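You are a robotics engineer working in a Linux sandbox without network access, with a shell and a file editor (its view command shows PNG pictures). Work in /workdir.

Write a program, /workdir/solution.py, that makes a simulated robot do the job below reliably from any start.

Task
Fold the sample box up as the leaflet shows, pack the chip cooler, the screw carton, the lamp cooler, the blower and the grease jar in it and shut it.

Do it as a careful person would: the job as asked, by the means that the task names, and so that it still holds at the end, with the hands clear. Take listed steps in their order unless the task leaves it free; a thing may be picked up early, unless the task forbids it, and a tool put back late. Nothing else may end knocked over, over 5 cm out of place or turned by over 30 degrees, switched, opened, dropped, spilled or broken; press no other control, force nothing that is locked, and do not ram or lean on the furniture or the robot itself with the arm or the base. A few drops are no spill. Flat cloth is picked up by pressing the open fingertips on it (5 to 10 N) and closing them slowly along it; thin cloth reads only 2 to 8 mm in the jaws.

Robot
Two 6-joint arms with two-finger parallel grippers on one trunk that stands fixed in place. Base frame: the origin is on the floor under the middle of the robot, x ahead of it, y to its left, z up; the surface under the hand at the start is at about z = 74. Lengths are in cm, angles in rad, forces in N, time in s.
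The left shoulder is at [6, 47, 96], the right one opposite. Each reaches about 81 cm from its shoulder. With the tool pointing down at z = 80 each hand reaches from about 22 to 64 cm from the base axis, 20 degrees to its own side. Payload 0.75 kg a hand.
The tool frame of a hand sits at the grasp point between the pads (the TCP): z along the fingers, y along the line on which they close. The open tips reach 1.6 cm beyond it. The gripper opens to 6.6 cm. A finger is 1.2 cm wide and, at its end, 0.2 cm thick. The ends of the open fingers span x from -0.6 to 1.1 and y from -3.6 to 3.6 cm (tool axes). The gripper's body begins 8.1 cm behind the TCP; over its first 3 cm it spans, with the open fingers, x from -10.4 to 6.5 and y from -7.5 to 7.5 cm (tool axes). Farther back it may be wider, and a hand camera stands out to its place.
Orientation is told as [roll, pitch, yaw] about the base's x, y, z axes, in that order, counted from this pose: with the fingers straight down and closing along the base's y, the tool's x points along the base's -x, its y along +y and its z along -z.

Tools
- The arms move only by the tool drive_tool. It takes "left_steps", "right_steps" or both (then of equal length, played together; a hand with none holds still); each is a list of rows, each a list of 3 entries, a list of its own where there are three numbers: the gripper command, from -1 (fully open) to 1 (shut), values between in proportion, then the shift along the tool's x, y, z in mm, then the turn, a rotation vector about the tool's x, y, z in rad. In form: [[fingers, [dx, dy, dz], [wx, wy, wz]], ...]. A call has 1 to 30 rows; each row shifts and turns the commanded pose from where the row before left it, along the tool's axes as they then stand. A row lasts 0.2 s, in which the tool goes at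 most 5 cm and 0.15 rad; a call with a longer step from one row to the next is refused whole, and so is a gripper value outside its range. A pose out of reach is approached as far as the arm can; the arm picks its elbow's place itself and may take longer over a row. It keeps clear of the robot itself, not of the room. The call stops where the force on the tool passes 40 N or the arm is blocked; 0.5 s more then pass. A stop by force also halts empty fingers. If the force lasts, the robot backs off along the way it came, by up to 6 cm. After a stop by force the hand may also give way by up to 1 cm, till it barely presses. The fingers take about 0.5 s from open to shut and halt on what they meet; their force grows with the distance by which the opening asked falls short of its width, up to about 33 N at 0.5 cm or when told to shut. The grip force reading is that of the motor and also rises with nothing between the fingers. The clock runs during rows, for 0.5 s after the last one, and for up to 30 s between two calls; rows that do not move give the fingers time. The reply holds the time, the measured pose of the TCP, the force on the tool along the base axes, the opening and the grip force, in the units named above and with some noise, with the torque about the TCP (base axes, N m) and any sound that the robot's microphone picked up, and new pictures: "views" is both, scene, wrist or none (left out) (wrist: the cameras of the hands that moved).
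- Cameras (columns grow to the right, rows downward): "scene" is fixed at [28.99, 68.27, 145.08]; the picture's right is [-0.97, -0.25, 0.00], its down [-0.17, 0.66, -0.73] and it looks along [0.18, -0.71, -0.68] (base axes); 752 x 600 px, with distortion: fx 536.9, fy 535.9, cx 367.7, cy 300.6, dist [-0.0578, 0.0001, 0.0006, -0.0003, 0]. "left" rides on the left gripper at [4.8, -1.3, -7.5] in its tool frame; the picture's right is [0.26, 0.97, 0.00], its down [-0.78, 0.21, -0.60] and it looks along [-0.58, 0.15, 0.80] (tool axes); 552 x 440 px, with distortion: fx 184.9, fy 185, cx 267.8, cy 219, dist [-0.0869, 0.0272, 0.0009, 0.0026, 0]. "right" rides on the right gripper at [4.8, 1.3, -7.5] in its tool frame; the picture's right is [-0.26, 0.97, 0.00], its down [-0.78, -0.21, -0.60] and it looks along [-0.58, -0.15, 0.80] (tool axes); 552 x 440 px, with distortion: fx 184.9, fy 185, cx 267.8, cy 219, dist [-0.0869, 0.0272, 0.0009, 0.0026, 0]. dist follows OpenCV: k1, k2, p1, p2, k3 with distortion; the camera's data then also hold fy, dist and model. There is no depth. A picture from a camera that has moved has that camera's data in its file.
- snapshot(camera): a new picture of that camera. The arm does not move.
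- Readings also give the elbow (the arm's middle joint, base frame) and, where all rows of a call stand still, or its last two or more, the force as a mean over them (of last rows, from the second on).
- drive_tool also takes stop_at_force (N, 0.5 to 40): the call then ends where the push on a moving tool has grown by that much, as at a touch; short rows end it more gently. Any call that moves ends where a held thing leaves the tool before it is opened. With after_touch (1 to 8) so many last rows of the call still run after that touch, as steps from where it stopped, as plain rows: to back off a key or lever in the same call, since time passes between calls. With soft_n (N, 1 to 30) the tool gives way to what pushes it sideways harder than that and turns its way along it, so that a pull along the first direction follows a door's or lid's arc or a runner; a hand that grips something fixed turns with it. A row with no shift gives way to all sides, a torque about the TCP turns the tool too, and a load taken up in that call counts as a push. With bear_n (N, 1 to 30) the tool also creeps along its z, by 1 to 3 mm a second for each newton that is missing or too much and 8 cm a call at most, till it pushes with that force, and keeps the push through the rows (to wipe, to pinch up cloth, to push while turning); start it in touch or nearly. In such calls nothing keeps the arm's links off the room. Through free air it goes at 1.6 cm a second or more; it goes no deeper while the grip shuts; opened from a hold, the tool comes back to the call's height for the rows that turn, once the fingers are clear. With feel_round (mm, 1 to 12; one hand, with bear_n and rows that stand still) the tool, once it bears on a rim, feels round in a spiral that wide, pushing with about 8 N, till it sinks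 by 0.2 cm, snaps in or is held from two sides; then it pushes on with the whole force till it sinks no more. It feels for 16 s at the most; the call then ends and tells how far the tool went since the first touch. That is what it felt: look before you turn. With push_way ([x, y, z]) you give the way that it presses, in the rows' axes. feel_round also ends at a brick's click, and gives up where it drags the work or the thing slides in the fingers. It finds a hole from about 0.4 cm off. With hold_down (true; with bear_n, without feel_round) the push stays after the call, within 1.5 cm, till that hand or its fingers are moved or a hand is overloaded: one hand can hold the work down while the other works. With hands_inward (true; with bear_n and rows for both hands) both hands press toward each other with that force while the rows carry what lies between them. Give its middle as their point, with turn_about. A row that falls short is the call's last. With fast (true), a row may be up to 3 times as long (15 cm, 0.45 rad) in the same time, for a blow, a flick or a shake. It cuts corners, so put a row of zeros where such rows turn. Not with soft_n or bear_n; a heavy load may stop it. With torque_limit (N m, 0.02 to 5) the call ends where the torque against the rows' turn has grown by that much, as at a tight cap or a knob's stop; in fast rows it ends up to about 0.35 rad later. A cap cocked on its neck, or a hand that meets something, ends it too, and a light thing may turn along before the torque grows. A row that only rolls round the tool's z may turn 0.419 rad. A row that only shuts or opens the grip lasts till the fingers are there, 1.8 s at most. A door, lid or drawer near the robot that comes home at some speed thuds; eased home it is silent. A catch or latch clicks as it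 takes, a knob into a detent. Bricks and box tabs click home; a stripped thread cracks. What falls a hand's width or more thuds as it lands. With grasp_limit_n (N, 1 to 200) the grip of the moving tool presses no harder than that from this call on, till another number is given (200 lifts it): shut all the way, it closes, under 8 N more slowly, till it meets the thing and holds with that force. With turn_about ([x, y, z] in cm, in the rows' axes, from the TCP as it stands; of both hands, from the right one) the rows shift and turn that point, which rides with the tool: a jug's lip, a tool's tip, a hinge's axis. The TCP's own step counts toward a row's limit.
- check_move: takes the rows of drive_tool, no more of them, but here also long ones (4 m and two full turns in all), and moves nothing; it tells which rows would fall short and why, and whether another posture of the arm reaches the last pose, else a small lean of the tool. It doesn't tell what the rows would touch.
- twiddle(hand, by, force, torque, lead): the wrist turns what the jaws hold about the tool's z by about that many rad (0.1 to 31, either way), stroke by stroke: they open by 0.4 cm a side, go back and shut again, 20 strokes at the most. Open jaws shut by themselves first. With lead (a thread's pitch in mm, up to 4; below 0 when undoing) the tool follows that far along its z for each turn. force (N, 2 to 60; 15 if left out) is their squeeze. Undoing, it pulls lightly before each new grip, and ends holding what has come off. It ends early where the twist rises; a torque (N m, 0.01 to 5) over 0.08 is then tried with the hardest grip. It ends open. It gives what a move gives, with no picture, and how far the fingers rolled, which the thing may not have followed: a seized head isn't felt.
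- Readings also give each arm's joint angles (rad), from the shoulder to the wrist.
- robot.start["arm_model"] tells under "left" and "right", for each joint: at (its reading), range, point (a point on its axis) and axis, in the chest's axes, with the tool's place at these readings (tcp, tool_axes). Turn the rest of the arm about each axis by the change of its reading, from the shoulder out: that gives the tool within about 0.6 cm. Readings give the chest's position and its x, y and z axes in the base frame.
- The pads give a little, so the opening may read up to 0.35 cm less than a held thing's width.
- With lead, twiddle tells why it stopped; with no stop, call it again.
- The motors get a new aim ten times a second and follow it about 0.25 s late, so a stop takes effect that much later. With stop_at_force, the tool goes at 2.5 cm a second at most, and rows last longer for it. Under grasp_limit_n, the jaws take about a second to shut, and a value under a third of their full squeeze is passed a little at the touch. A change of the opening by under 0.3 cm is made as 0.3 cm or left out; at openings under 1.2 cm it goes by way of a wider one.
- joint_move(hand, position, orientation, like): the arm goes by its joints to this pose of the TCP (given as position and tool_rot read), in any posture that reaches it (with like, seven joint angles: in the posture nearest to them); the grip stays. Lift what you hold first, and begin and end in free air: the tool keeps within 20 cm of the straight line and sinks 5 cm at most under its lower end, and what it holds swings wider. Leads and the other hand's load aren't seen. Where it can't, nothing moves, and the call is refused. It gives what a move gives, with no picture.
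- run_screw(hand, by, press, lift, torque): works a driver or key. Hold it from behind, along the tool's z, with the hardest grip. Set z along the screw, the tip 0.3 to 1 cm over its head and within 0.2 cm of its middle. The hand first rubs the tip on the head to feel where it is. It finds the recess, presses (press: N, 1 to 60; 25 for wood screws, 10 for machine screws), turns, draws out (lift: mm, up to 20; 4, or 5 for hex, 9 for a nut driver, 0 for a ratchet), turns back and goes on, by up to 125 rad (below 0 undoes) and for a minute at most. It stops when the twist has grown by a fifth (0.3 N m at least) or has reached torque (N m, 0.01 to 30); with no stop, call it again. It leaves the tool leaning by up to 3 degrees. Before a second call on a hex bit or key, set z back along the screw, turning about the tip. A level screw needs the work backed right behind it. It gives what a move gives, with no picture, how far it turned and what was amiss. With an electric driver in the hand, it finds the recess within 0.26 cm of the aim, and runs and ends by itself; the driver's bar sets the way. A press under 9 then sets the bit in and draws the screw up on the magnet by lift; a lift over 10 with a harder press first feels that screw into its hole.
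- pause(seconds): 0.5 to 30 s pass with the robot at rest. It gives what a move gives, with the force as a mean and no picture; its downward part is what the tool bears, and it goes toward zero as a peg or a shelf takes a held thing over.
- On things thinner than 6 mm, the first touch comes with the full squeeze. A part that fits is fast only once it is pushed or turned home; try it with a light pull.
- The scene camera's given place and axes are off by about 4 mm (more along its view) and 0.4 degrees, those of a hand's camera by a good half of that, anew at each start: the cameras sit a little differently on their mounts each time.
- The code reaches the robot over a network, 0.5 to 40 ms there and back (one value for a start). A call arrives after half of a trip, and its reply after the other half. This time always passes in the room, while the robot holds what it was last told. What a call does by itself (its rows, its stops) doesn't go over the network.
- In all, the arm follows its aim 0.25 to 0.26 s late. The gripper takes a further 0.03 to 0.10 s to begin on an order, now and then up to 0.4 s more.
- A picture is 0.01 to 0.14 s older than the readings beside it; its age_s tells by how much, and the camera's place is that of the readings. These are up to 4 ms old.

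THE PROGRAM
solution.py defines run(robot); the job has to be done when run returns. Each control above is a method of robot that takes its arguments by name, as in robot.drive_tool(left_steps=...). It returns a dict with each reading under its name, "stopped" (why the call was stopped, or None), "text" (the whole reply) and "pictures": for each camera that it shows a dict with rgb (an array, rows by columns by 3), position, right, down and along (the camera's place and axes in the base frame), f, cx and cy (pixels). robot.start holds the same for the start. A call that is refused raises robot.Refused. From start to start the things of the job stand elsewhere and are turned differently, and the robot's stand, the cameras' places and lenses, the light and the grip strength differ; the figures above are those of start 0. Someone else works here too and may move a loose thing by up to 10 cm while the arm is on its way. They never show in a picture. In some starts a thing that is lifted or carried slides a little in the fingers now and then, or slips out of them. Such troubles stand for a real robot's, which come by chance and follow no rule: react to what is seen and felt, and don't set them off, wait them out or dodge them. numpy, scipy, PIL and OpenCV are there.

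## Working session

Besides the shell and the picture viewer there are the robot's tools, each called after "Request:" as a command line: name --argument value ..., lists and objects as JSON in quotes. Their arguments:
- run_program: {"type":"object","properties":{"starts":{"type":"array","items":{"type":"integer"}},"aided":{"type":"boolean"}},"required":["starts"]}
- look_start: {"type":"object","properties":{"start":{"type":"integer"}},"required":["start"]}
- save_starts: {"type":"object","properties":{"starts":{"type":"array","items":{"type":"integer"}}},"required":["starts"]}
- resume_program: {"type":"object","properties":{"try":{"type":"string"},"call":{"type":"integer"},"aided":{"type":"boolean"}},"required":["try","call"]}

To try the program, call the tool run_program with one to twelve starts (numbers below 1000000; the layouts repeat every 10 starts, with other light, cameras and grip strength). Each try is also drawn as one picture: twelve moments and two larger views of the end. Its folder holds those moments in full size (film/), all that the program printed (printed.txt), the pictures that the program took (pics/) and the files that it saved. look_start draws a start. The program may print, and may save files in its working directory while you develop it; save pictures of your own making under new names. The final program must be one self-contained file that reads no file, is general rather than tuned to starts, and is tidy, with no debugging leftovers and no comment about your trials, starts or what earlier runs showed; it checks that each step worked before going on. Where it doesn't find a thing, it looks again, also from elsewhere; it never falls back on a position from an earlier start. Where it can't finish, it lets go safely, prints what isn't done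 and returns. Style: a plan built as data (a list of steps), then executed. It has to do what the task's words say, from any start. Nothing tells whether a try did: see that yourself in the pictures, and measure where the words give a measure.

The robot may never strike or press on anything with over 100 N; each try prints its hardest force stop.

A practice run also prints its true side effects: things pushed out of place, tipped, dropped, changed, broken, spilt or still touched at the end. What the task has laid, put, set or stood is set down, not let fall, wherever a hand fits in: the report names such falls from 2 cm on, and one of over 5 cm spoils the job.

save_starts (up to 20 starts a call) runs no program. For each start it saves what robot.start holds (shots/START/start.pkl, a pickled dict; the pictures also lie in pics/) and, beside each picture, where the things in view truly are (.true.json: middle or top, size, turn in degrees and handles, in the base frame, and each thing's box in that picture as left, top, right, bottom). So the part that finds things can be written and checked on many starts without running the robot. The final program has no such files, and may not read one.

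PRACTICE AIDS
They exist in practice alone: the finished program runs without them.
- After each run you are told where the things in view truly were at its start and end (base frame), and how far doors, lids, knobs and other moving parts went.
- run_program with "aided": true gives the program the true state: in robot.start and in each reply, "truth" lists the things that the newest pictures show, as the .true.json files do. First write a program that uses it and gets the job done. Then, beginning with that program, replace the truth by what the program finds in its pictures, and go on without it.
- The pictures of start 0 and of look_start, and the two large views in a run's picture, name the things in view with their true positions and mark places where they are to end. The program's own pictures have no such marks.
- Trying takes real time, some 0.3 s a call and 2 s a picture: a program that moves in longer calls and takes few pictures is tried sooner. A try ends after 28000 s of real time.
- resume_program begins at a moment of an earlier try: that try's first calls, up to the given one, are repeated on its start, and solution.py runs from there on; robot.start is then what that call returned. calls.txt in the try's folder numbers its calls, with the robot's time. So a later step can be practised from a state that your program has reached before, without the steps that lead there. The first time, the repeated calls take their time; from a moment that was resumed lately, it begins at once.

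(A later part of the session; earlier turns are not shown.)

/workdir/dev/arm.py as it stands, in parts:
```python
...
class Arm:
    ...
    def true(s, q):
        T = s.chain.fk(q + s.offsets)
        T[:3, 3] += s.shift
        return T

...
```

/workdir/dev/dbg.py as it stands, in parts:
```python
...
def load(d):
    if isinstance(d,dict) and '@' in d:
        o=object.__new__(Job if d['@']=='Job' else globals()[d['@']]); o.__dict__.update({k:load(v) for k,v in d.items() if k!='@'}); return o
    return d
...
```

```bash
cd /workdir/dev; cat fold.py; cat lid.py
```

```text
# flap: (its width, the stretch of its crease where the free edge runs straight)
FLAPS = {'near': (WALL, -6.5, 6.5), 'far': (WALL, -6.5, 6.5), 'near_wing': (4.32, 20.0, 26.5), 'far_wing': (4.32, 20.0, 26.5),
         'tuck': (4.3, -6.5, 6.5), 'near_back': (5.87, -12.5, -12.5), 'far_back': (5.87, 12.5, 12.5)}
EAR_WIDTH = 4.93
FLIPS = (1, -1)
UPRIGHT, LEAN, PRESS = -2.5, 39.5, 23
FLOOR = CARD / 2


def gap_for(width, angle, u, lean):
    """The opening at which jaws astride a crease hold its flap at this angle."""
    a, p = rad(angle), rad(lean)
    along, normal, closing = np.array([[math.cos(a), math.sin(a)], [math.sin(a), -math.cos(a)], [math.cos(p), math.sin(p)]])
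    tip = np.array([u, FLOOR + 0.2 * max(0.0, closing[1])])
    if angle < 90 + lean:
        return (width * along + CARD / 2 * normal - tip) @ closing
    return (CARD / 2 - tip @ normal) / (closing @ normal)


def bend_for(rest):
    """How far a crease has to be bent so that it springs back to this angle."""
    return 15 + rest / 0.6


def rest_after(bend):
    return 0.6 * (bend - 15)


class Folder(Bench):
    """Folds the flaps that one hand can manage, and moves the box to where that hand works well."""

    def stance(s, arm, name, spots, stations):
        """At which spot along a crease, and which way round, the jaws best go through these (u, lean, gap) stations."""
        F, things = s.box.frames(), s.things([name] + [n for n in NAMES if PANELS[n][0] == name])

        def cost(at, flip):
            H = crease(F, name, at)
            return sum(strain(arm, astride(H, u, 0.1, lean, gap, flip), things) for u, lean, gap in stations) + \
                0.01 * (at - np.mean(spots)) ** 2 + 0.03 * abs(arm.joints(astride(H, 0, 0, 0, OPEN, flip), None)[0][5] - arm.q[5])
        at, flip = min(((at, flip) for at in spots for flip in FLIPS), key=lambda c: cost(*c))
        note('stance', name, round(at, 1), flip, round(cost(at, flip), 1))
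        return at, flip

    def purchase(s, name, stroke):
        """What to take a side by, as (flap, width, spots): lying flat on the table, its own edge gives a finger too little hold."""
        ear, (width, lo, hi) = name + '_back', FLAPS[name]
        if s.box[name] > 5:
            return name, width, np.linspace(lo, hi, 7)
        jut, at = min((xf(crease(s.box.frames(), name, at), [width, 0, 0])[0], at) for at in (lo, hi))
        if jut < TABLE_EDGE + 0.5 and stroke % 4 == 0:
            return name, width, [at]
        return (name, EAR_WIDTH, [10.4]) if s.box[ear] > 7 else (ear, FLAPS[ear][0], FLAPS[ear][1:2])

    def fold_side(s, name, rest, place=None):
        """Bends a side up, stroke by stroke, until it stays at the wanted angle."""
        arm, extra = s.left, 0
        for stroke in range(16):
            if s.box[name] > rest - 2:
                return
            if place and (np.abs(s.box.state[:3] - place) > [3, 3, 7]).any():
                s.carry(place)
            flap, width, spots = s.purchase(name, stroke)
            at, flip = s.stance(arm, flap, spots, [(-1.5, UPRIGHT, OPEN), (-1.5, LEAN, 5)])
            s.go(arm, astride(crease(s.box.frames(), flap, at), -3, 9, 0, OPEN, flip), width=OPEN, rest=1)
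            s.look(arm)
            angle, H, bend = max(0.0, s.box[flap]), crease(s.box.frames(), flap, at), bend_for(rest) + extra if flap == name else 28
            if angle < 40:
                reached = s.lift_stroke(arm, H, flip, width, angle, bend + 4)
            else:
                reached = s.over_stroke(arm, H, flip, width, angle, bend)
            s.let_go(arm, H, flip)
            s.box.expect(flap, max(angle, rest_after(reached)), 12)
            s.look(arm)
            extra += (rest - s.box[name]) / 0.6 * (reached >= bend_for(rest))
        raise Failed(f'the {name} side does not stay up')

    def pin(s, arm, H, flip, u, snug=0.0):
        """Sets the open jaws down astride a flap and presses the card on the table inside its crease."""
        s.rig.move({arm: astride(H, u + snug, 1.0, UPRIGHT, OPEN, flip)}, free=True)
        s.rig.move({arm: [astride(H, x, FLOOR + 0.05, UPRIGHT, OPEN, flip) for x in (u + snug, u)]}, speed=0.4)
        arm.finger = -flip
        return not s.rig.move({arm: [astride(H, u, 0.1, UPRIGHT, OPEN, flip)] * 2}, push={arm: [0, 0, -PRESS]})['stopped']

    def lift_stroke(s, arm, H, flip, width, angle, bend):
        """The outer finger takes a low flap's edge up by friction as the hand leans; returns the bend reached."""
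        u, reached = gap_for(width, angle, 0, 0) - 0.2 - OPEN, angle
        if not s.pin(arm, H, flip, u, snug=0.6):
            return reached
        s.rig.move({arm: astride(H, u, 0.1, UPRIGHT, OPEN - 0.1, flip)}, width=0, grasp_limit_n=8 if angle < 4 else 7)
        u = gap_for(width, angle, 0, 0) - arm.gap
        leans = np.linspace(UPRIGHT, LEAN, 43)
        hold = width * np.sin(rad(angle - UPRIGHT)) + u * np.sin(rad(UPRIGHT))
        angles = leans + np.degrees(np.arcsin(np.clip((hold - u * np.sin(np.radians(leans))) / width, -1, 1)))
        stations = [(a, p, gap_for(width, a, u, p)) for a, p in zip(angles, leans) if a < bend + 1]
        for part in np.array_split(np.array(stations), 2):
            r = s.rig.move({arm: [astride(H, u, 0.1, p, g, flip) for a, p, g in part[::-5][::-1]]}, speed=1.2)
            tell(s, arm, H, flip, f'lift {np.round(part[-1],1)}')
            if r['stopped'] or arm.gap < part[-1, 2] - 1:
                return (reached + part[-1, 0]) / 2
            reached = part[-1, 0]
        return reached

    def over_stroke(s, arm, H, flip, width, angle, bend):
        """The closing jaws take a raised flap on over the pinning fingertip; returns the bend reached."""
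        u = max(gap_for(width, angle, 0, 0) + 0.4 - OPEN, -0.95 * width, np.interp(bend, [150, 172], [-3.2, -4.4]))
        bend = min(bend, np.interp(-u, [2.0, 3.8], [135, 172]))
        if not s.pin(arm, H, flip, u):
            return angle
        angles = np.linspace(angle, bend, 2 + int((bend - angle) / 7))[1:]
        leans = np.interp(angles, [angle, max(angle + 10, 75), 150], [UPRIGHT, 5, LEAN])
        gaps = [min(OPEN, gap_for(width, a, u, p)) for a, p in zip(angles, leans)]
        r = s.rig.move({arm: [astride(H, u, 0.1, p, g, flip) for p, g in zip(leans, gaps)]}, width=gaps, speed=1.6,
                       push={arm: [0, 0, -16]}, grasp_limit_n=200, rest=1)
        tell(s, arm, H, flip, f'over {bend:.0f} u{u:.1f} want gap {gaps[-1]:.2f}')
        return (angle + bend) / 2 if r['stopped'] else bend

    def let_go(s, arm, H, flip):
        """Opens the jaws and rights the hand about the pinning fingertip, then lifts it off."""
        T = inv(H) @ arm.now
        u, lean = xf(T, [TIP[0], -flip * arm.gap / 2, TIP[2]])[0], math.degrees(math.atan2(T[0, 2], -T[2, 2]))
        s.rig.move({arm: astride(H, u, 0.1, lean, arm.gap, flip)}, push={arm: [0, 0, -10]})
        arm.width, gaps, leans = arm.gap, np.linspace(arm.gap, OPEN, 4)[1:], np.linspace(lean, 0, 4)[1:]
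        s.rig.move({arm: [astride(H, u, 0.1, p, g, flip) for p, g in zip(leans, gaps)]}, width=gaps, grasp_limit_n=200)
        s.rig.move({arm: arm.aim}, push={arm: [0, 0, 0]})
        arm.finger = 0
        s.rig.move({arm: [astride(H, u, w, 0, OPEN, flip) for w in (2, 8)]}, speed=2.5, rest=1)

    def wall_grip(s, name, at, flip, slant, angle=None, depth=1.9):
        """Tool pose with the jaws on either face of a wall that stands at an angle, slanting along it."""
        lean = np.clip(s.box[name] - 60, -25, 0) if angle is None else angle - 90
        R = ry(-rad(lean)) @ rotv([rad(slant), 0, 0]) @ frame([0, 0, -1], [flip, 0, 0])
        return crease(s.box.frames(), name, at) @ tip_pose(R, ry(-rad(lean)) @ [-0.3 * (name == 'front'), 0, depth + 0.01 * abs(slant)])

    def handles(s, *names):
        return [(n, at, flip, slant) for n in names if s.box[n] > 24 for at in (-4.5, -2, 0, 2, 4.5) for flip in FLIPS for slant in (-24, -12, 0, 12, 24)]

    def take_wall(s, arm, names, cost=lambda handle, T: 0.0):
        """Pinches one of the named walls, in the way that costs least."""
        other, things = s.other(arm), s.things(names + ['rim', 'inner'] * ('front' in names))

        def total(handle):
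            T = s.wall_grip(*handle)
            return strain(arm, T, things) + crowding(arm, T, other, [other.aim]) + 0.02 * handle[1] ** 2 + (handle[3] / 30) ** 2 + cost(handle, T)
        best = min(s.handles(*names), key=total)
        note('take', best, round(total(best), 1))
        s.go(arm, backed(s.wall_grip(*best), 7), width=OPEN, rest=1)
        s.look(arm)
        T = s.wall_grip(*best)
        s.rig.move({arm: T}, speed=1.5)
        s.rig.move({arm: [T] * 6}, width=np.linspace(5.5, 0, 6), grasp_limit_n=200, rest=1)
        where(s, arm, 'took')
        if s.box[best[0]] < rest_after(65):
            s.box.expect(best[0], rest_after(65), 8)
        return best, T

    def leave_wall(s, arm):
        s.rig.move({arm: arm.aim}, width=5, grasp_limit_n=200, push={arm: [0, 0, 0]}, rest=1)
        s.rig.move({arm: backed(arm.aim, 7)}, width=OPEN, rest=1)

    def moved_with_box(s, T, place):
        return box_pose(*place) @ inv(s.box.pose) @ T

    def drag(s, arm, place):
        """Draws the box, which this hand has pinched, over the table to a place."""
        goal = s.moved_with_box(arm.aim, place)
        s.rig.move({arm: [raised(arm.aim, 0.4), raised(goal, 0.4), goal]}, speed=2.0, rest=1)
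        s.box.state[:3] = place
        s.box.state[:2] += arm.now[:2, 3] - goal[:2, 3]

    def tipped(s, T, angle):
        """Where a pose that rides with the box lies when the box is tipped about its far edge."""
        hinge = crease(s.box.frames(), 'far', 0)
        return hinge @ pose(ry(rad(angle)), [0, 0, 0]) @ inv(hinge) @ T

    def carry(s, place):
        """Takes the box by a standing side and draws it to a place."""
        arm = s.left
        for attempt in range(3 if s.handles('near', 'far') else 0):
            if (np.abs(s.box.state[:3] - place) < [1.5, 1.5, 4]).all():
                return True
            s.take_wall(arm, ['near', 'far'], lambda handle, T: 2 * effort(arm, [T, s.moved_with_box(T, place)]))
            s.drag(arm, place)
            s.leave_wall(arm)
            s.look(arm, slid=2.0)
        return (np.abs(s.box.state[:3] - place) < [3, 3, 6]).all()

    def move_box(s, place):
        if not s.carry(place):
            raise Failed('the box could not be moved to where the hands reach it')
# flap: (where along its crease it is worked, how far out and how slanting it is pinched, how far it is turned)
LID_FLAPS = {'near_wing': (25.8, 2.8, 0.2, 120), 'far_wing': (25.8, 2.8, 0.2, 120), 'tuck': (0.0, 1.9, 0.0, 108)}


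class Lidder(Builder):
    """The work on the lid, for which the right hand holds the box."""

    def lid_scoop(s, flip):
        """Tool poses in which the lower fingertip goes under the lid's end and takes it up."""
        stations = [(28.5, 0.9, -45), (23, 0.9, -45)] + [(r * math.cos(rad(a)), r * math.sin(rad(a)), 0.37 * a - 50) for a, r in
                                                          ((12, 23), (28, 23), (44, 23), (60, 23), (78, 23), (92, 21.5), (104, 19.5), (116, 19))]
        return [astride(crease(s.box.frames(), 'back', -2), *station, 6, flip, 1) for station in stations]

    def raise_lid(s, place):
        """Tips the box by its near side so that a finger gets under the lid, and bends the back wall upright."""
        left, right = s.left, s.right
        s.park(left, width=6)
        swept = skin(s.box.frames(back=90, lid=45), ['base', 'near', 'near_front', 'front', 'rim', 'inner'])
        s.take_wall(right, ['near'], lambda handle, T: 2 * effort(right, [T, s.moved_with_box(T, place)]) + short_of(body_gap(T, right.side, swept), 4))
        s.drag(right, place)
        grip = right.aim
        flip = min(FLIPS, key=lambda f: effort(left, s.lid_scoop(f)))
        note('lid', flip, round(effort(left, s.lid_scoop(flip)), 1))
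        for attempt in range(3):
            s.go(left, backed(s.lid_scoop(flip)[0], 6), width=6, rest=1)
            s.look(left, slid=0.5)
            path = s.lid_scoop(flip)
            s.rig.move({right: s.tipped(grip, 13 + 2 * attempt), left: path[0]}, speed=1.0, push={right: [0, 0, 0]}, rest=1)
            s.rig.move({left: path[1]}, speed=1.2, views='scene')
            where(s, left, 'under')
            s.rig.move({left: path[2], right: grip}, speed=1.2)
            s.rig.move({right: grip}, push={right: [0, 0, -10]})
            s.rig.move({left: path[3:]}, speed=2.0, rest=2)
            where(s, left, 'up')
            s.rig.move({left: path[-2:4:-1] + [backed(path[5], 7)]}, speed=2.5, rest=1)
            s.box.expect('back', 30, 6)
            s.box.expect('lid', 10, 15)
            s.box.expect('tuck', 0, 4)
            s.look(left, slid=0.5)
            if s.box['back'] + s.box['lid'] > 33:
                s.leave_wall(right)
                return
        raise Failed('the lid could not be raised')

    def flap_frame(s, name, flip, **angles):
        """A lid flap's crease, and in it the tool's axes when it points down the lid with the jaws across it."""
        F = s.box.frames(**angles)
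        H = crease(F, name, LID_FLAPS[name][0])
        return H, frame(-H[:3, :3].T @ F[IX['lid'], :3, 1], [0, 0, flip])

    def flap_turn(s, name, flip):
        """Tool poses in which the pinched flap is turned up; for the tuck the lid sinks meanwhile, which spares the wrist."""
        (at, radius, slant, last), path = LID_FLAPS[name], []
        for share in np.linspace(0, 1, 6):
            sink = share * (s.box['back'] + s.box['lid'] - 27) * (name == 'tuck')
            (H, R), turn = s.flap_frame(name, flip, lid=s.box['lid'] - sink), ry(-rad(s.box[name] + share * (last - s.box[name])))
            path.append(H @ tip_pose(turn @ frame(R[:, 2] - [slant, 0, 0], R[:, 1]), turn[:, 0] * radius))
        return path

    def wing_squeeze(s, name, flip):
        """Tool poses and openings in which one finger takes a raised wing on round and the other backs the lid."""
        (H, R), path, gaps = s.flap_frame(name, flip), [], []
        for angle, off, slack, roll in ((s.box[name], 1.8, 1.4, 48), (s.box[name], 0.4, 1.4, 48), (82, 0.2, 1.1, 46), (96, 0.2, 0.5, 42),
                                        (106, 0.2, 0.2, 37), (124, 0.2, 0.15, 28), (145, 0.2, 0.15, 17), (160, 0.2, 0.1, 10)):
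            front, (inward, _, across) = ry(-rad(angle))[:, 0] * 3.3 + [off, 0, 0.15 * (angle > 120)], (ry(rad(roll)) * [-1, 1, 1]).T
            gaps.append(min(OPEN, (front[2] + slack) / across[2]))
            path.append(H @ tip_pose(frame(R[:, 2] + 0.2 * inward, across * flip), front - across * gaps[-1] / 2 - 0.6 * inward))
        return path, gaps

    def fold_flap(s, name, rest):
        """Bends a wing or the tuck flat against the lid, so that it springs back to a right angle."""
        arm = s.left
        if not s.right.push.any():
            s.hold(s.right, 3.0, [T for n in LID_FLAPS for T in s.flap_turn(n, 1)[::5]])
        for attempt in range(6):
            if s.box[name] > rest:
                return
            turn = s.box[name] < 42

            def poses(flip):
                return s.flap_turn(name, flip) if turn else s.wing_squeeze(name, flip)[0]
            flip = min(FLIPS, key=lambda f: effort(arm, poses(f)) + 0.05 * abs(arm.joints(poses(f)[0], None)[0][5] - arm.q[5]))
            note('flap', name, turn, flip, round(effort(arm, poses(flip)), 1))
            s.go(arm, backed(poses(flip)[0], 10 if name != 'tuck' else 5), width=5, rest=1)
            s.look(arm, slid=0.5)
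            if turn:
                path = poses(flip)
                s.rig.move({arm: path[0]}, speed=1.5)
                s.rig.move({arm: path[:1] * 4}, width=np.linspace(3.6, 0, 4), grasp_limit_n=200, rest=1)
                where(s, arm, 'pinched')
                s.rig.move({arm: path[1:]}, speed=1.5, rest=2)
                where(s, arm, 'turned')
                s.rig.move({arm: path[-2:2:-1]}, speed=2)
                s.rig.move({arm: path[3]}, width=2.0, rest=1)
                s.box.expect(name, rest_after(LID_FLAPS[name][3]), 15)
            else:
                path, gaps = s.wing_squeeze(name, flip)
                s.rig.move({arm: path[0]}, width=gaps[0])
                s.rig.move({arm: path[1:3]}, width=gaps[1:3], speed=1.2, push={arm: -1.5 * s.flap_frame(name, flip)[0][:3, 0]})
                where(s, arm, 'square')
                s.rig.move({arm: path[3:6]}, width=gaps[3:6], speed=0.8)
                where(s, arm, 'half')
                s.rig.move({arm: path[6:]}, width=gaps[6:], speed=0.7, push={arm: [0, 0, 0]})
                s.rig.move({arm: path[-1]}, width=gaps[-1] - 0.3 * max(0, attempt - 1), rest=4)
                where(s, arm, 'squeezed')
                s.rig.move({arm: path[-2:1:-1] + [path[0]]}, width=gaps[-2:1:-1] + gaps[:1], speed=1.5)
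                s.box.expect(name, 88, 20)
            s.rig.move({arm: backed(arm.aim, 10 if name != 'tuck' else 5)}, speed=2.5, rest=1)
            s.box.expect('back', s.box['back'], 8)
            s.box.expect('lid', s.box['lid'], 5)
            s.box.expect('tuck', s.box['tuck'], max(5, s.box.doubt[3 + IX['tuck']]))
            s.look(arm, slid=0.5)
        raise Failed(f'the {name} does not stay bent')
```

```bash
cd /workdir/dev; cat walls.py; cat dry.py off.py show.py l n
```

```text
def on_inner(front, curl, d, off=0.0):
    """Where a point lies across the front crease: d along the inner wall and off its outer face."""
    rim = np.interp(curl, [0, 26, 123, 180], [0, 12, 14, 75])
    a = np.radians([front, front + rim, front + curl, front + curl - 90])
    return np.array([np.cos(a), np.sin(a)]) @ [WALL, 0.67, d, off]


def pinch_inner(front, curl):
    return *on_inner(front, curl, 2.9), front + curl - 90, 0


def squeeze_inner(front, curl, lean):
    """The station at which one fingertip bears on the inner wall and the other on the front wall."""
    u, w = on_inner(front, curl, 3.4, CARD / 2)
    a = rad(front)
    return u, w, lean, min(5.5, (CARD / 2 - u * math.sin(a) + w * math.cos(a)) / math.sin(a - rad(lean)))


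class Builder(Folder):
    """The folds for which one hand holds the box down while the other works."""

    def slants(s, arm, at, tilts):
        """Ways of pointing a hand at a place, from about the side of its shoulder."""
        azimuth = math.degrees(math.atan2(*(at - arm.chain.S)[1::-1]))
        return [frame(lean(azimuth + turn, tilt), lean(azimuth + turn + roll, 90))
                for tilt in tilts for turn in (-50, -25, 0, 25, 50) for roll in (0, 45, 90, 135, 180, 225, 270, 315)]

    def hold(s, arm, y, work):
        """Presses the box's floor on the table with shut fingertips, clear of the other hand's poses."""
        other, things = s.other(arm), s.things(['base'])
        swept = np.vstack([np.vstack([xf(T, hand_points(other.side)), arm_line(other, other.joints(T, None)[0])]) for T in work])

        def cost(T):
            return strain(arm, T, things) + short_of(body_gap(T, arm.side, swept), 6, 1.5) + short_of(finger_gap(T, 0, things), 1.5, 0.7) + \
                short_of(cdist(arm_line(arm, arm.joints(T, None)[0]), swept).min(), 10, 2) + 3 * (1 + T[2, 2])
        spots = xf(s.box.pose, [[x, y, FLOOR] for x in (-2, 1)])
        T = min((tip_pose(R, p) for p in spots for R in s.slants(arm, p, (10, 22, 34))), key=cost)
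        note('hold', arm.hand, round(cost(T), 1), 'tilt', round(math.degrees(math.acos(-T[2, 2]))))
        T = inv(s.box.pose) @ T
        s.go(arm, raised(s.box.pose @ T, 8), width=0, rest=1)
        s.look(arm)
        T = s.box.pose @ T
        T = raised(T, 0.5 * abs(T[2, 0]) + 0.2 * abs(T[2, 1]))
        s.rig.move({arm: raised(T, 1.0)}, free=True)
        s.rig.move({arm: T}, speed=0.4)
        s.rig.move({arm: [T] * 3}, push={arm: [0, 0, -20]})
        where(s, arm, 'held')

    def unhold(s, arm):
        s.rig.move({arm: [arm.aim] * 2}, push={arm: [0, 0, 0]})
        s.rig.move({arm: raised(arm.aim, 8)})

    def ear_sweep(s, name, R, first, last):
        """Tool poses that take a fingertip round with an ear's outer face."""
        spot = np.sign(np.mean(OUTLINES[IX[name]], 0)) * [HX + 2.8, 12.7]
        return [tip_pose(R, xf(s.box.frames(**{name: a})[IX[name]], [*spot, -0.8])) for a in np.linspace(first, last, 2 + int(abs(last - first) / 20))]

    def fold_ears(s, end, rest):
        """Turns in the two ears at one end of the box."""
        arm, names, ways = s.right if end == 'front' else s.left, ['far_' + end, 'near_' + end], {}
        inward = s.box.pose[:3, 1] * (1 if end == 'front' else -1)
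        for name in names:
            things, spots = s.things([name]), [T[:3, 3] for T in s.ear_sweep(name, np.eye(3), -15, 130)[::2]]

            def cost(R):
                poses = [tip_pose(R, p + TIP) for p in spots]
                return sum(strain(arm, T, things) + short_of(finger_gap(T, 0, things), 1.0, 0.5) for T in poses) + \
                    strain(arm, backed(poses[0], 7)) + 6 * abs(R[:, 2] @ s.box.pose[:3, 0]) + 2 * short_of(R[:, 2] @ inward, 0.55, 0.3)
            ways[name] = min(s.slants(arm, spots[1], (25, 35, 45)), key=cost)
            note('ear', name, round(cost(ways[name]), 1), np.round(s.box.pose[:3, :3].T @ ways[name], 1).T.tolist())
        s.hold(s.other(arm), 5.0 if end == 'front' else -5.0, [T for n in names for T in s.ear_sweep(n, ways[n], -15, 130)[::2]])
        for name in names:
            bend = bend_for(rest) - 5
            for attempt in range(4):
                path = s.ear_sweep(name, ways[name], s.box[name] - 18, bend)
                s.go(arm, backed(path[0], 6), width=0)
                s.rig.move({arm: path}, speed=1.2)
                where(s, arm, name)
                back = s.ear_sweep(name, ways[name], bend, rest - 20)
                s.rig.move({arm: back + [raised(back[-1], 7)]}, speed=2.5, rest=1)
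                s.box.expect(name, rest, 20)
                s.box.expect(PANELS[name][0], s.box[PANELS[name][0]], 4)
                s.look(arm, slid=0.5)
                if s.box[name] > rest - 7:
                    break
                bend = min(bend + 8, 168)
            else:
                raise Failed(f'the {name} ear does not stay in')
        s.unhold(s.other(arm))

    def set_upright(s, name):
        """Pinches a side upright once more, so that it stays as steep as its crease allows."""
        s.take_wall(s.left, [name])
        s.leave_wall(s.left)
        s.look(s.left)

    def front_path(s, at, flip, stations, finger):
        H = crease(s.box.frames(), 'front', at)
        return [astride(H, *station, flip, finger) for station in stations]

    def front_stance(s, spots, stations, finger):
        things = s.things(['front', 'rim', 'inner'])

        def cost(option):
            path = s.front_path(*option, stations, finger)
            return 3 * effort(s.right, path, things) + 0.02 * option[0] ** 2
        best = min([(at, flip) for at in spots for flip in FLIPS], key=cost)
        note('front', best, round(cost(best), 1))
        return best

    def scoop_front(s):
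        """Tips the box by its near side so that a finger gets under the front flap, and pinches the flap."""
        arm = s.right
        scoop = [(13.5, 0.9, -45, 6), (9.3, 0.9, -45, 6), (*on_inner(20, 25, 2.9, CARD / 2), -45, 6)]
        stance = s.front_stance((-5, -3), scoop + [pinch_inner(5, 60), pinch_inner(5, 110)], 1)
        for attempt in range(4):
            s.go(arm, raised(s.front_path(*stance, scoop[:1], 1)[0], 5), width=6)
            _, T = s.take_wall(s.left, ['near'])
            s.rig.move({s.left: s.tipped(T, 13 + 2 * attempt)}, speed=1.2)
            s.rig.move({arm: s.front_path(*stance, scoop[:2], 1)}, speed=1.2, rest=1, views='scene')
            where(s, arm, 'under')
            s.rig.move({arm: s.front_path(*stance, scoop[2:], 1), s.left: T}, speed=1.0)
            s.rig.move({arm: s.front_path(*stance, [pinch_inner(20, 25)] * 4, 1)}, width=np.linspace(4.5, 0, 4), grasp_limit_n=200, rest=1, views='scene')
            where(s, arm, 'pinched')
            s.leave_wall(s.left)
            if arm.gap > 0.08:
                for name, angle in (('front', 20), ('rim', 12), ('inner', 12)):
                    s.box.expect(name, angle, 8)
                return stance
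            s.rig.move({arm: backed(arm.aim, 6)}, width=6)
            s.look(arm, s.left)
        raise Failed('the front flap could not be lifted off the table')

    def raise_front(s, place):
        """Creases the rim and the front wall by the pinched flap, and lets it back to where it stays."""
        arm, stance = s.right, s.scoop_front()
        path = [pinch_inner(*a) for a in ((20, 25), (8, 60), (5, 85), (5, 110), (15, 75), (40, 60), (65, 50), (32, 55))]
        s.box.state[:3] = place
        s.rig.move({arm: s.front_path(*stance, path[:5], 1)}, speed=1.5)
        where(s, arm, 'curled')
        s.hold(s.left, 4.0, s.front_path(*stance, path[4:7], 1))
        stance = xf(inv(s.box.pose) @ arm.aim, TIP)[0], stance[1]
        s.rig.move({arm: s.front_path(*stance, path[5:7], 1)}, speed=1.2)
        where(s, arm, 'upright')
        s.rig.move({arm: s.front_path(*stance, path[7:], 1)}, speed=1.6)
        s.rig.move({arm: arm.aim}, width=3, rest=1)
        s.rig.move({arm: backed(arm.aim, 5)}, rest=1)
        for name, angle in (('front', 30), ('rim', 5), ('inner', 40)):
            s.box.expect(name, angle, 10)
        s.look(arm, slid=0.5)

    def roll_front(s):
        """Rolls the inner wall over the ears as the front wall rises, and squeezes it till its tabs click home."""
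        arm = s.right
        rise = [(*on_inner(f, c, d, off), -50, g) for f, c, d, off, g in ((s.box['front'], 45, 1.3, 1.2, 0), (s.box['front'], 45, 1.3, 0.2, 0), (50, 48, 1.2, 0.2, 0), (70, 50, 1.4, 0.2, 3), (84, 54, 2.4, 0.2, 4.4))]
        rise += [squeeze_inner(*a) for a in ((88, 60, -52), (89, 78, -46), (90, 92, -38))]
        down = [squeeze_inner(*a) for a in ((90, 115, -26), (90, 135, -16), (90, 155, -8), (90, 178, 0))]
        stance = 4.0, -1
        if not s.left.push.any():
            s.hold(s.left, 4.0, s.front_path(*stance, rise[::2], -1))
        s.go(arm, backed(s.front_path(*stance, rise[:1], -1)[0], 5), width=0, rest=1)
        s.rig.move({arm: s.front_path(*stance, rise[:-2], -1)}, width=[g[3] for g in rise[:-2]], speed=1.0, grasp_limit_n=200)
        s.rig.move({arm: s.front_path(*stance, rise[-2:], -1)}, width=[g[3] for g in rise[-2:]], speed=1.0, push={arm: [0, 0, -6]})
        where(s, arm, 'level')
        for name, angle in (('front', 90), ('rim', 9), ('inner', 80), ('near_front', 92), ('far_front', 92)):
            s.box.expect(name, angle, 4)
        poses = s.front_path(*stance, down, -1)
        s.unhold(s.left)
        s.take_wall(s.left, ['far'])
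        s.leave_wall(s.left)
        s.take_wall(s.left, ['near'], lambda handle, T: crowding(s.left, T, arm, poses[-1:]))
        s.rig.move({arm: poses}, width=[g[3] for g in down], speed=1.0, rest=1)
        for squeeze in range(6):
            s.rig.move({arm: poses[-1]}, width=0, rest=2, push={arm: [0, 0, 0]})
            where(s, arm, 'shut')
            if arm.gap < 1.0:
                break
        s.leave_wall(s.left)
        for name, angle in (('rim', 55), ('inner', 122), ('near', 88), ('far', 88)):
            s.box.expect(name, angle, 4)

    def rim_press(s, pinch):
        """The easiest pose in which the left fingertips press on the rim beside the right hand's pinch, and its cost."""
        poses = [s.box.pose @ tip_pose(frame(lean(0, slant), [flip, 0, 0]), [x, 0.7 - HY, WALL + 0.6])
                 for x in (-8, -6.5) for slant in (4, 12, 20, 28) for flip in FLIPS]
        costs = [strain(s.left, P) + crowding(s.left, P, s.right, [pinch]) for P in [s.left.pressing(T, 13 * (T[:3, 2] + [0, 0, -1])) for T in poses]]
        return poses[np.argmin(costs)], min(costs)

    def seat_front(s, place):
        """Presses the rim down, beside the light pinch that keeps the inner wall in, till both tabs click."""
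        left, right = s.left, s.right
        s.drag(right, place)
        (T, cost), clicks = s.rim_press(right.aim), s.rig.clicks
        note('press', round(cost, 1), np.round(T[:3, 2], 2))
        s.go(left, raised(T, 5), width=0, rest=1)
        s.look(left, slid=0.5)
        T = s.rim_press(right.aim)[0]
        for attempt in range(5):
            spot = moved(T, s.box.pose[:3, 1] * (0, 0, 0.4, -0.4, 0)[attempt])
            s.rig.move({left: raised(spot, 1.5)}, push={left: [0, 0, 0]})
            s.rig.move({left: raised(spot, 0.3)}, speed=0.7)
            s.rig.move({left: [spot] * 3}, push={left: (11 + attempt / 2) * (T[:3, 2] + [0, 0, -1])})
            s.rig.move({right: right.aim}, width=1.4, grasp_limit_n=200, push={right: [0, 0, -4]}, rest=2)
            where(s, left, 'pressed')
            for width, limit in ((0, 7), (1.5, 200), (0, 200)):
                if s.rig.clicks < clicks + 2:
                    s.rig.move({right: right.aim}, width=width, grasp_limit_n=limit, rest=2)
                    where(s, right, f'jaws {width}')
            if s.rig.clicks >= clicks + 2:
                break
        s.rig.move({left: raised(spot, 4)}, push={left: [0, 0, 0]})
        s.leave_wall(right)
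        if s.rig.clicks < clicks + 2:
            raise Failed('the tabs of the front wall did not click')
        for name, angle in (('front', 89.5), ('rim', 81), ('inner', 98.5), ('near', 89), ('far', 89), ('near_front', 89.6), ('far_front', 89.6)):
            s.box.expect(name, angle, 0)
        s.look(left, right, slid=0.5)
import os
HERE=os.path.dirname(os.path.abspath(__file__))
exec(open(HERE+"/off.py").read())
exec(open(HERE+"/dbg.py").read())
OUT=[]
def note(*a): OUT.append(' '.join(map(str,a)))
def where(*a): pass
tell=where
def bench(run,k):
    raw=open(rundir(run)+f'/ck{k}.pkl','rb').read()
    s,_=restore(Fake(1),base64.b64encode(zlib.compress(raw)))
    def move(paths,width=None,push=None,**o):
        for a,p in paths.items():
            a.q=a.q_aim=a.joints(p[-1] if isinstance(p,list) else p,None)[0]
            if push and a in push: a.push=np.array(push[a],float)
        return dict(stopped=None)
    s.rig.move=move; s.rig.settle=lambda a:None; s.rig.insist=lambda *a,**k:0; s.look=lambda *a,**k:1; s.go=lambda a,T,**k:move({a:T})
    for a in (s.left,s.right): a.gap=0.2
    return s
import os
HERE=os.path.dirname(os.path.abspath(__file__))
for f in open(HERE+'/parts.txt').read().split(): exec(compile(open(HERE+'/'+f+'.py').read(),f+'.py','exec'))
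import pickle,time,json,sys,glob
from PIL import Image
np.set_printoptions(linewidth=200,suppress=True,precision=2)
def note(*a): print(*a)
def draw(sight,F,k=2):
    v=sight.view; im=cv2.resize(v.rgb,None,fx=k,fy=k,interpolation=cv2.INTER_CUBIC)
    def dots(uv,c):
        for p in uv:
            if np.all(np.abs(p)<3000): cv2.circle(im,(int((p[0]+.5)*k),int((p[1]+.5)*k)),1,c,-1)
    for i,P in enumerate(OUTLINES):
        Q=np.array([[*(a+(b-a)*t),0] for a,b in sides_of(P)[:len(P)] for t in np.linspace(0,1,14)]); uv,ok=v.sees(xf(F[i],Q)); dots(uv[ok],(255,0,255))
    m=np.abs(sight.misses(F))<2; n=len(sight.edge)
    e=v.proj(sight.eye+sight.edge*20); dots(e[m[:n]],(0,0,255)); dots(e[~m[:n]],(255,0,0))
    b=v.proj(sight.eye+sight.brown*20); dots(b[m[n:]],(0,255,255)); dots(b[~m[n:]],(255,255,0))
    return im
def sheet(ims,out='/tmp/m.png',cols=2,w=700):
    h=int(w*.8); rows=(len(ims)+cols-1)//cols; M=np.zeros((rows*h,cols*w,3),np.uint8)
    for j,im in enumerate(ims): M[j//cols*h:j//cols*h+h,j%cols*w:j%cols*w+w]=cv2.resize(im,(w,h),interpolation=cv2.INTER_AREA)
    Image.fromarray(M).save(out)
def rundir(r): return glob.glob(f'{HERE}/../runs/{r}*')[0]
def shots(r): return pickle.load(open(rundir(r)+'/shots.pkl','rb'))
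def toview(d):
    T,K=d['T'],d['K']
    return View(dict(rgb=cv2.imdecode(d['png'],1),right=T[:3,0],down=T[:3,1],along=T[:3,2],position=T[:3,3],f=K[0,0],fy=K[1,1],cx=K[0,2],cy=K[1,2],dist=d['d']))
class Fake:
    def __init__(s,k=0): s.start=pickle.load(open(f'{HERE}/../shots/{k}/start.pkl','rb'))
from off import *
S=shots(sys.argv[1]); ims=[]
for k in sys.argv[2:]:
    d=S[int(k)]; b=Box(d['state'][:3]); b.state=d['state']
    ims+=[draw(Sight(toview(v)),b.frames()) for v in d['views']]
sheet(ims)
#!/bin/bash
W=${W:-230} $(dirname $0)/n $1 | sed 's/n[89]. f[89]. nF[89]. fF[89]. //g; s/F[89]. R[78]. I[0-9]* //g; s/nB8. fB8. //g'
#!/bin/bash
# prints notes of the latest (or given) run
d=$(ls -d /workdir/runs/${1:-}* | tail -1); echo $d; cut -c1-${W:-190} $d/notes.txt | sed 's/np.float64//g; s/  */ /g; s/\[ /[/g; s/ \]/]/g; s/stopped in row/row/; s/: the force on the tool passed its limit at 40 N.*//'
```

```bash
cd /workdir; ls shots/0 shots/0/pics; python3 - <<'E'
import json,glob
for k in range(10):
    f=glob.glob(f'shots/{k}/pics/*scene*.true.json')[0]
    d=json.load(open(f))
    if k==0: print([t for t in (d if isinstance(d,list) else d['things']) if 'sample' not in t['name']])
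    T=d if isinstance(d,list) else d['things']
    print(k,[(t['name'][:5],[round(v,1) for v in t['centre'][:2]],t.get('yaw')) for t in T if 'sample' not in t['name'] or t['name']=='sample box'])
E
python3 - <<'E'
import cv2,numpy as np,glob
ims=[]
for k in range(12):
    im=cv2.imread(glob.glob(f'/workdir/shots/{k}/pics/*scene.png')[0])
    ims.append(cv2.resize(im[150:300,270:500],None,fx=2,fy=2,interpolation=cv2.INTER_CUBIC))
cv2.imwrite('/tmp/m.png',np.vstack([np.hstack(ims[i:i+3]) for i in range(0,12,3)]))
E
```

```text
shots/0:
pics
start.pkl

shots/0/pics:
000_left.json
000_left.png
000_left.true.json
000_right.json
000_right.png
000_right.true.json
000_scene.json
000_scene.png
000_scene.true.json
[{'name': 'chip cooler', 'centre': [34.8, -24.4, 75.2], 'size': [5.0, 5.0, 2.5], 'yaw': -83.0, 'tilt': 0, 'foot_top_z': [74.0, 76.5], 'box': [436, 235, 461, 261]}, {'name': 'screw carton', 'centre': [39.9, -33.1, 75.1], 'size': [5.5, 3.6, 2.2], 'yaw': -101.0, 'tilt': 0, 'foot_top_z': [74.0, 76.2], 'box': [419, 211, 443, 231]}, {'name': 'lamp cooler', 'centre': [47.6, -24.3, 75.2], 'size': [4.6, 4.6, 2.4], 'yaw': -84.0, 'tilt': 0, 'foot_top_z': [74.0, 76.4], 'box': [379, 228, 400, 250]}, {'name': 'blower', 'centre': [55.8, -20.5, 75.0], 'size': [5.1, 5.0, 2.0], 'yaw': -103.0, 'tilt': 0, 'foot_top_z': [74.0, 76.0], 'box': [337, 232, 360, 256]}, {'name': 'grease jar', 'centre': [53.2, -37.1, 75.4], 'size': [3.8, 3.8, 2.8], 'yaw': -64.0, 'tilt': 0, 'foot_top_z': [74.0, 76.8], 'box': [370, 195, 387, 214]}]
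0 [('sampl', [41.3, 3.5], 4.0), ('chip ', [34.8, -24.4], -83.0), ('screw', [39.9, -33.1], -101.0), ('lamp ', [47.6, -24.3], -84.0), ('blowe', [55.8, -20.5], -103.0), ('greas', [53.2, -37.1], -64.0)]
1 [('sampl', [42.0, 3.9], 13.0), ('chip ', [36.5, -21.9], -65.0), ('screw', [42.6, -34.2], -107.0), ('lamp ', [46.3, -25.4], -98.0), ('blowe', [60.3, -19.6], -125.0), ('greas', [57.0, -35.9], -105.0)]
2 [('sampl', [45.5, 3.9], 0.0), ('chip ', [34.9, -27.6], -71.0), ('screw', [46.1, -31.2], -122.0), ('lamp ', [48.9, -22.2], -76.0), ('blowe', [59.6, -18.5], -126.0), ('greas', [57.7, -33.8], -109.0)]
3 [('sampl', [43.2, 5.6], 6.0), ('chip ', [33.5, -22.9], -62.0), ('screw', [35.7, -34.8], -73.0), ('lamp ', [47.2, -22.1], -85.0), ('blowe', [55.6, -20.0], -75.0), ('greas', [54.6, -37.5], -120.0)]
4 [('sampl', [41.3, 7.0], -9.0), ('chip ', [37.5, -23.6], -95.0), ('screw', [36.5, -35.3], -85.0), ('lamp ', [48.1, -20.3], -67.0), ('blowe', [55.9, -26.2], -68.0), ('greas', [48.8, -33.4], -93.0)]
5 [('sampl', [44.3, 5.5], -1.0), ('chip ', [40.8, -25.3], -91.0), ('screw', [49.3, -33.8], -88.0), ('lamp ', [49.5, -19.9], -71.0), ('blowe', [60.0, -19.5], -92.0), ('greas', [48.3, -26.9], -87.0)]
6 [('sampl', [46.0, 6.7], -11.0), ('chip ', [38.1, -25.0], -96.0), ('screw', [50.5, -34.7], -117.0), ('lamp ', [48.2, -24.3], -84.0), ('blowe', [61.3, -17.0], -97.0), ('greas', [57.6, -36.2], -120.0)]
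7 [('sampl', [47.7, 5.3], -3.0), ('chip ', [38.0, -20.7], -107.0), ('screw', [40.5, -32.7], -101.0), ('lamp ', [49.4, -21.7], -74.0), ('blowe', [57.9, -20.9], -125.0), ('greas', [64.0, -30.4], -112.0)]
8 [('sampl', [43.1, 4.1], -23.0), ('chip ', [35.2, -19.4], -79.0), ('screw', [37.5, -32.5], -84.0), ('lamp ', [45.8, -23.9], -129.0), ('blowe', [62.5, -19.5], -63.0), ('greas', [51.0, -33.5], -76.0)]
9 [('sampl', [42.6, 2.2], -15.0), ('chip ', [37.8, -20.7], -95.0), ('screw', [33.6, -32.4], -96.0), ('lamp ', [48.7, -23.3], -96.0), ('blowe', [58.6, -18.1], -102.0), ('greas', [48.9, -35.5], -87.0)]
```

View /tmp/m.png

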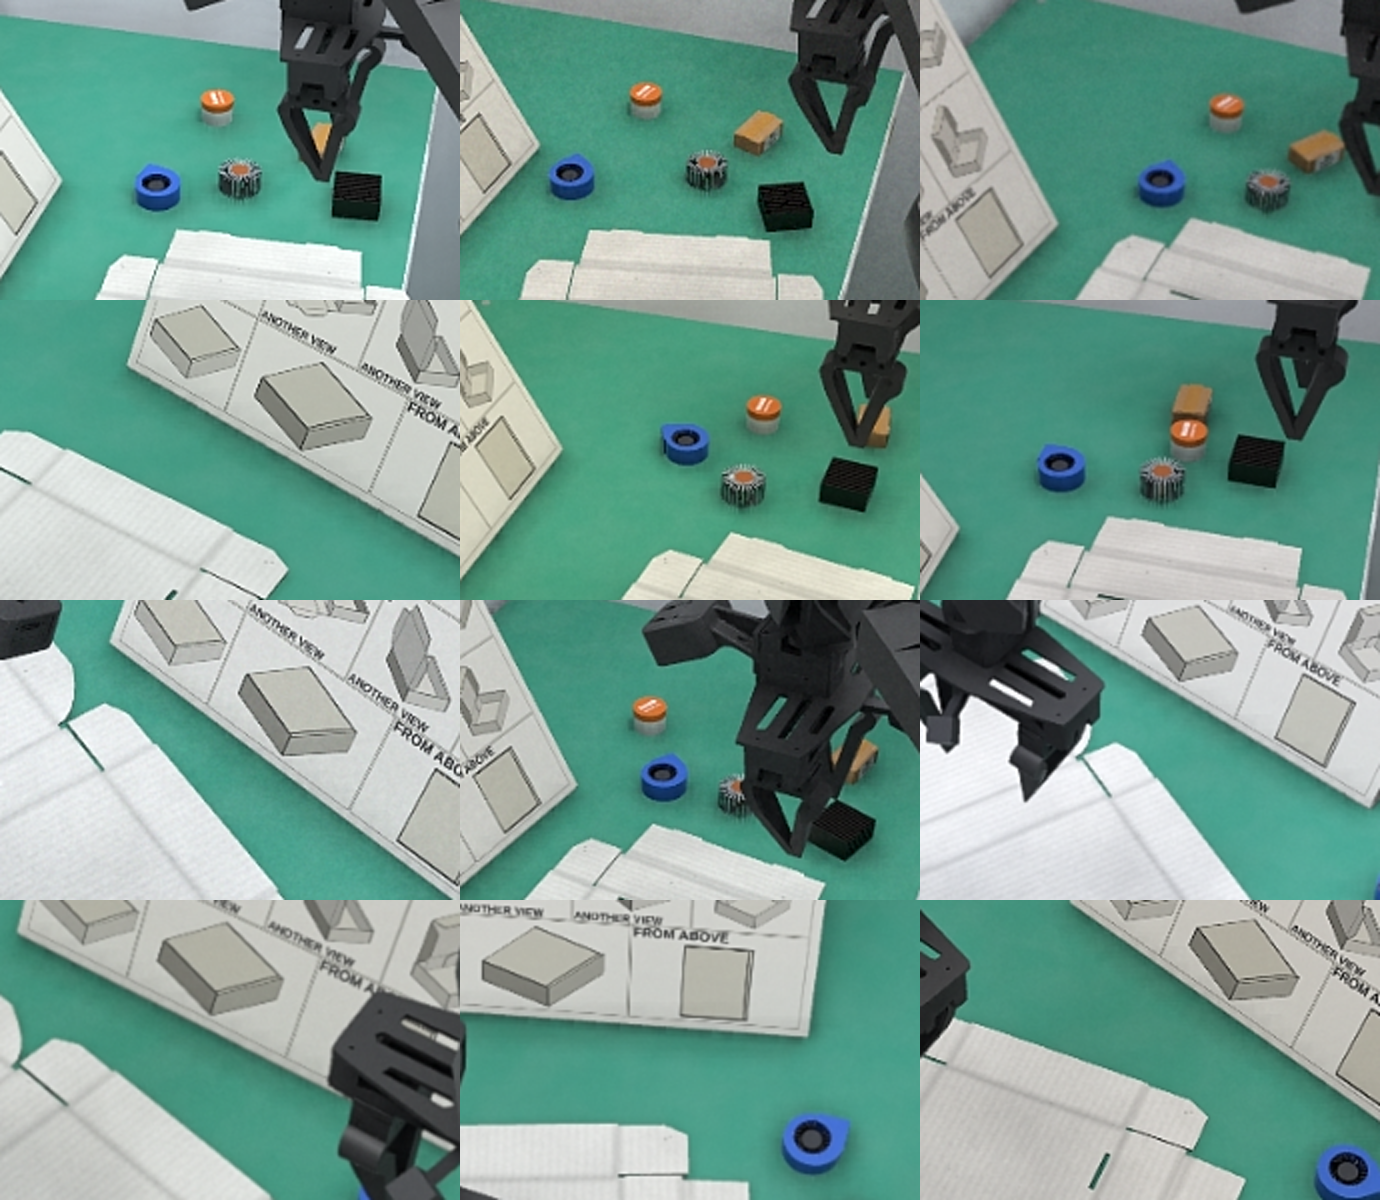

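```bash
cd /workdir; python3 - <<'E'
import cv2,numpy as np,glob
ims=[]
for k in (0,1,2,4,5,7,8,9,12):
    im=cv2.imread(glob.glob(f'/workdir/shots/{k}/pics/*right.png')[0])
    ims.append(im)
cv2.imwrite('/tmp/m.png',np.vstack([np.hstack(ims[i:i+3]) for i in range(0,9,3)]))
E
ls runs/074_start1/pics | head -30
```

```text
822_scene.json
822_scene.png
823_right.json
823_right.png
824_left.json
824_left.png
831_scene.json
831_scene.png
832_right.json
832_right.png
833_left.json
833_left.png
833_right.json
833_right.png
833_scene.json
833_scene.png
839_scene.json
839_scene.png
840_right.json
840_right.png
841_left.json
841_left.png
```

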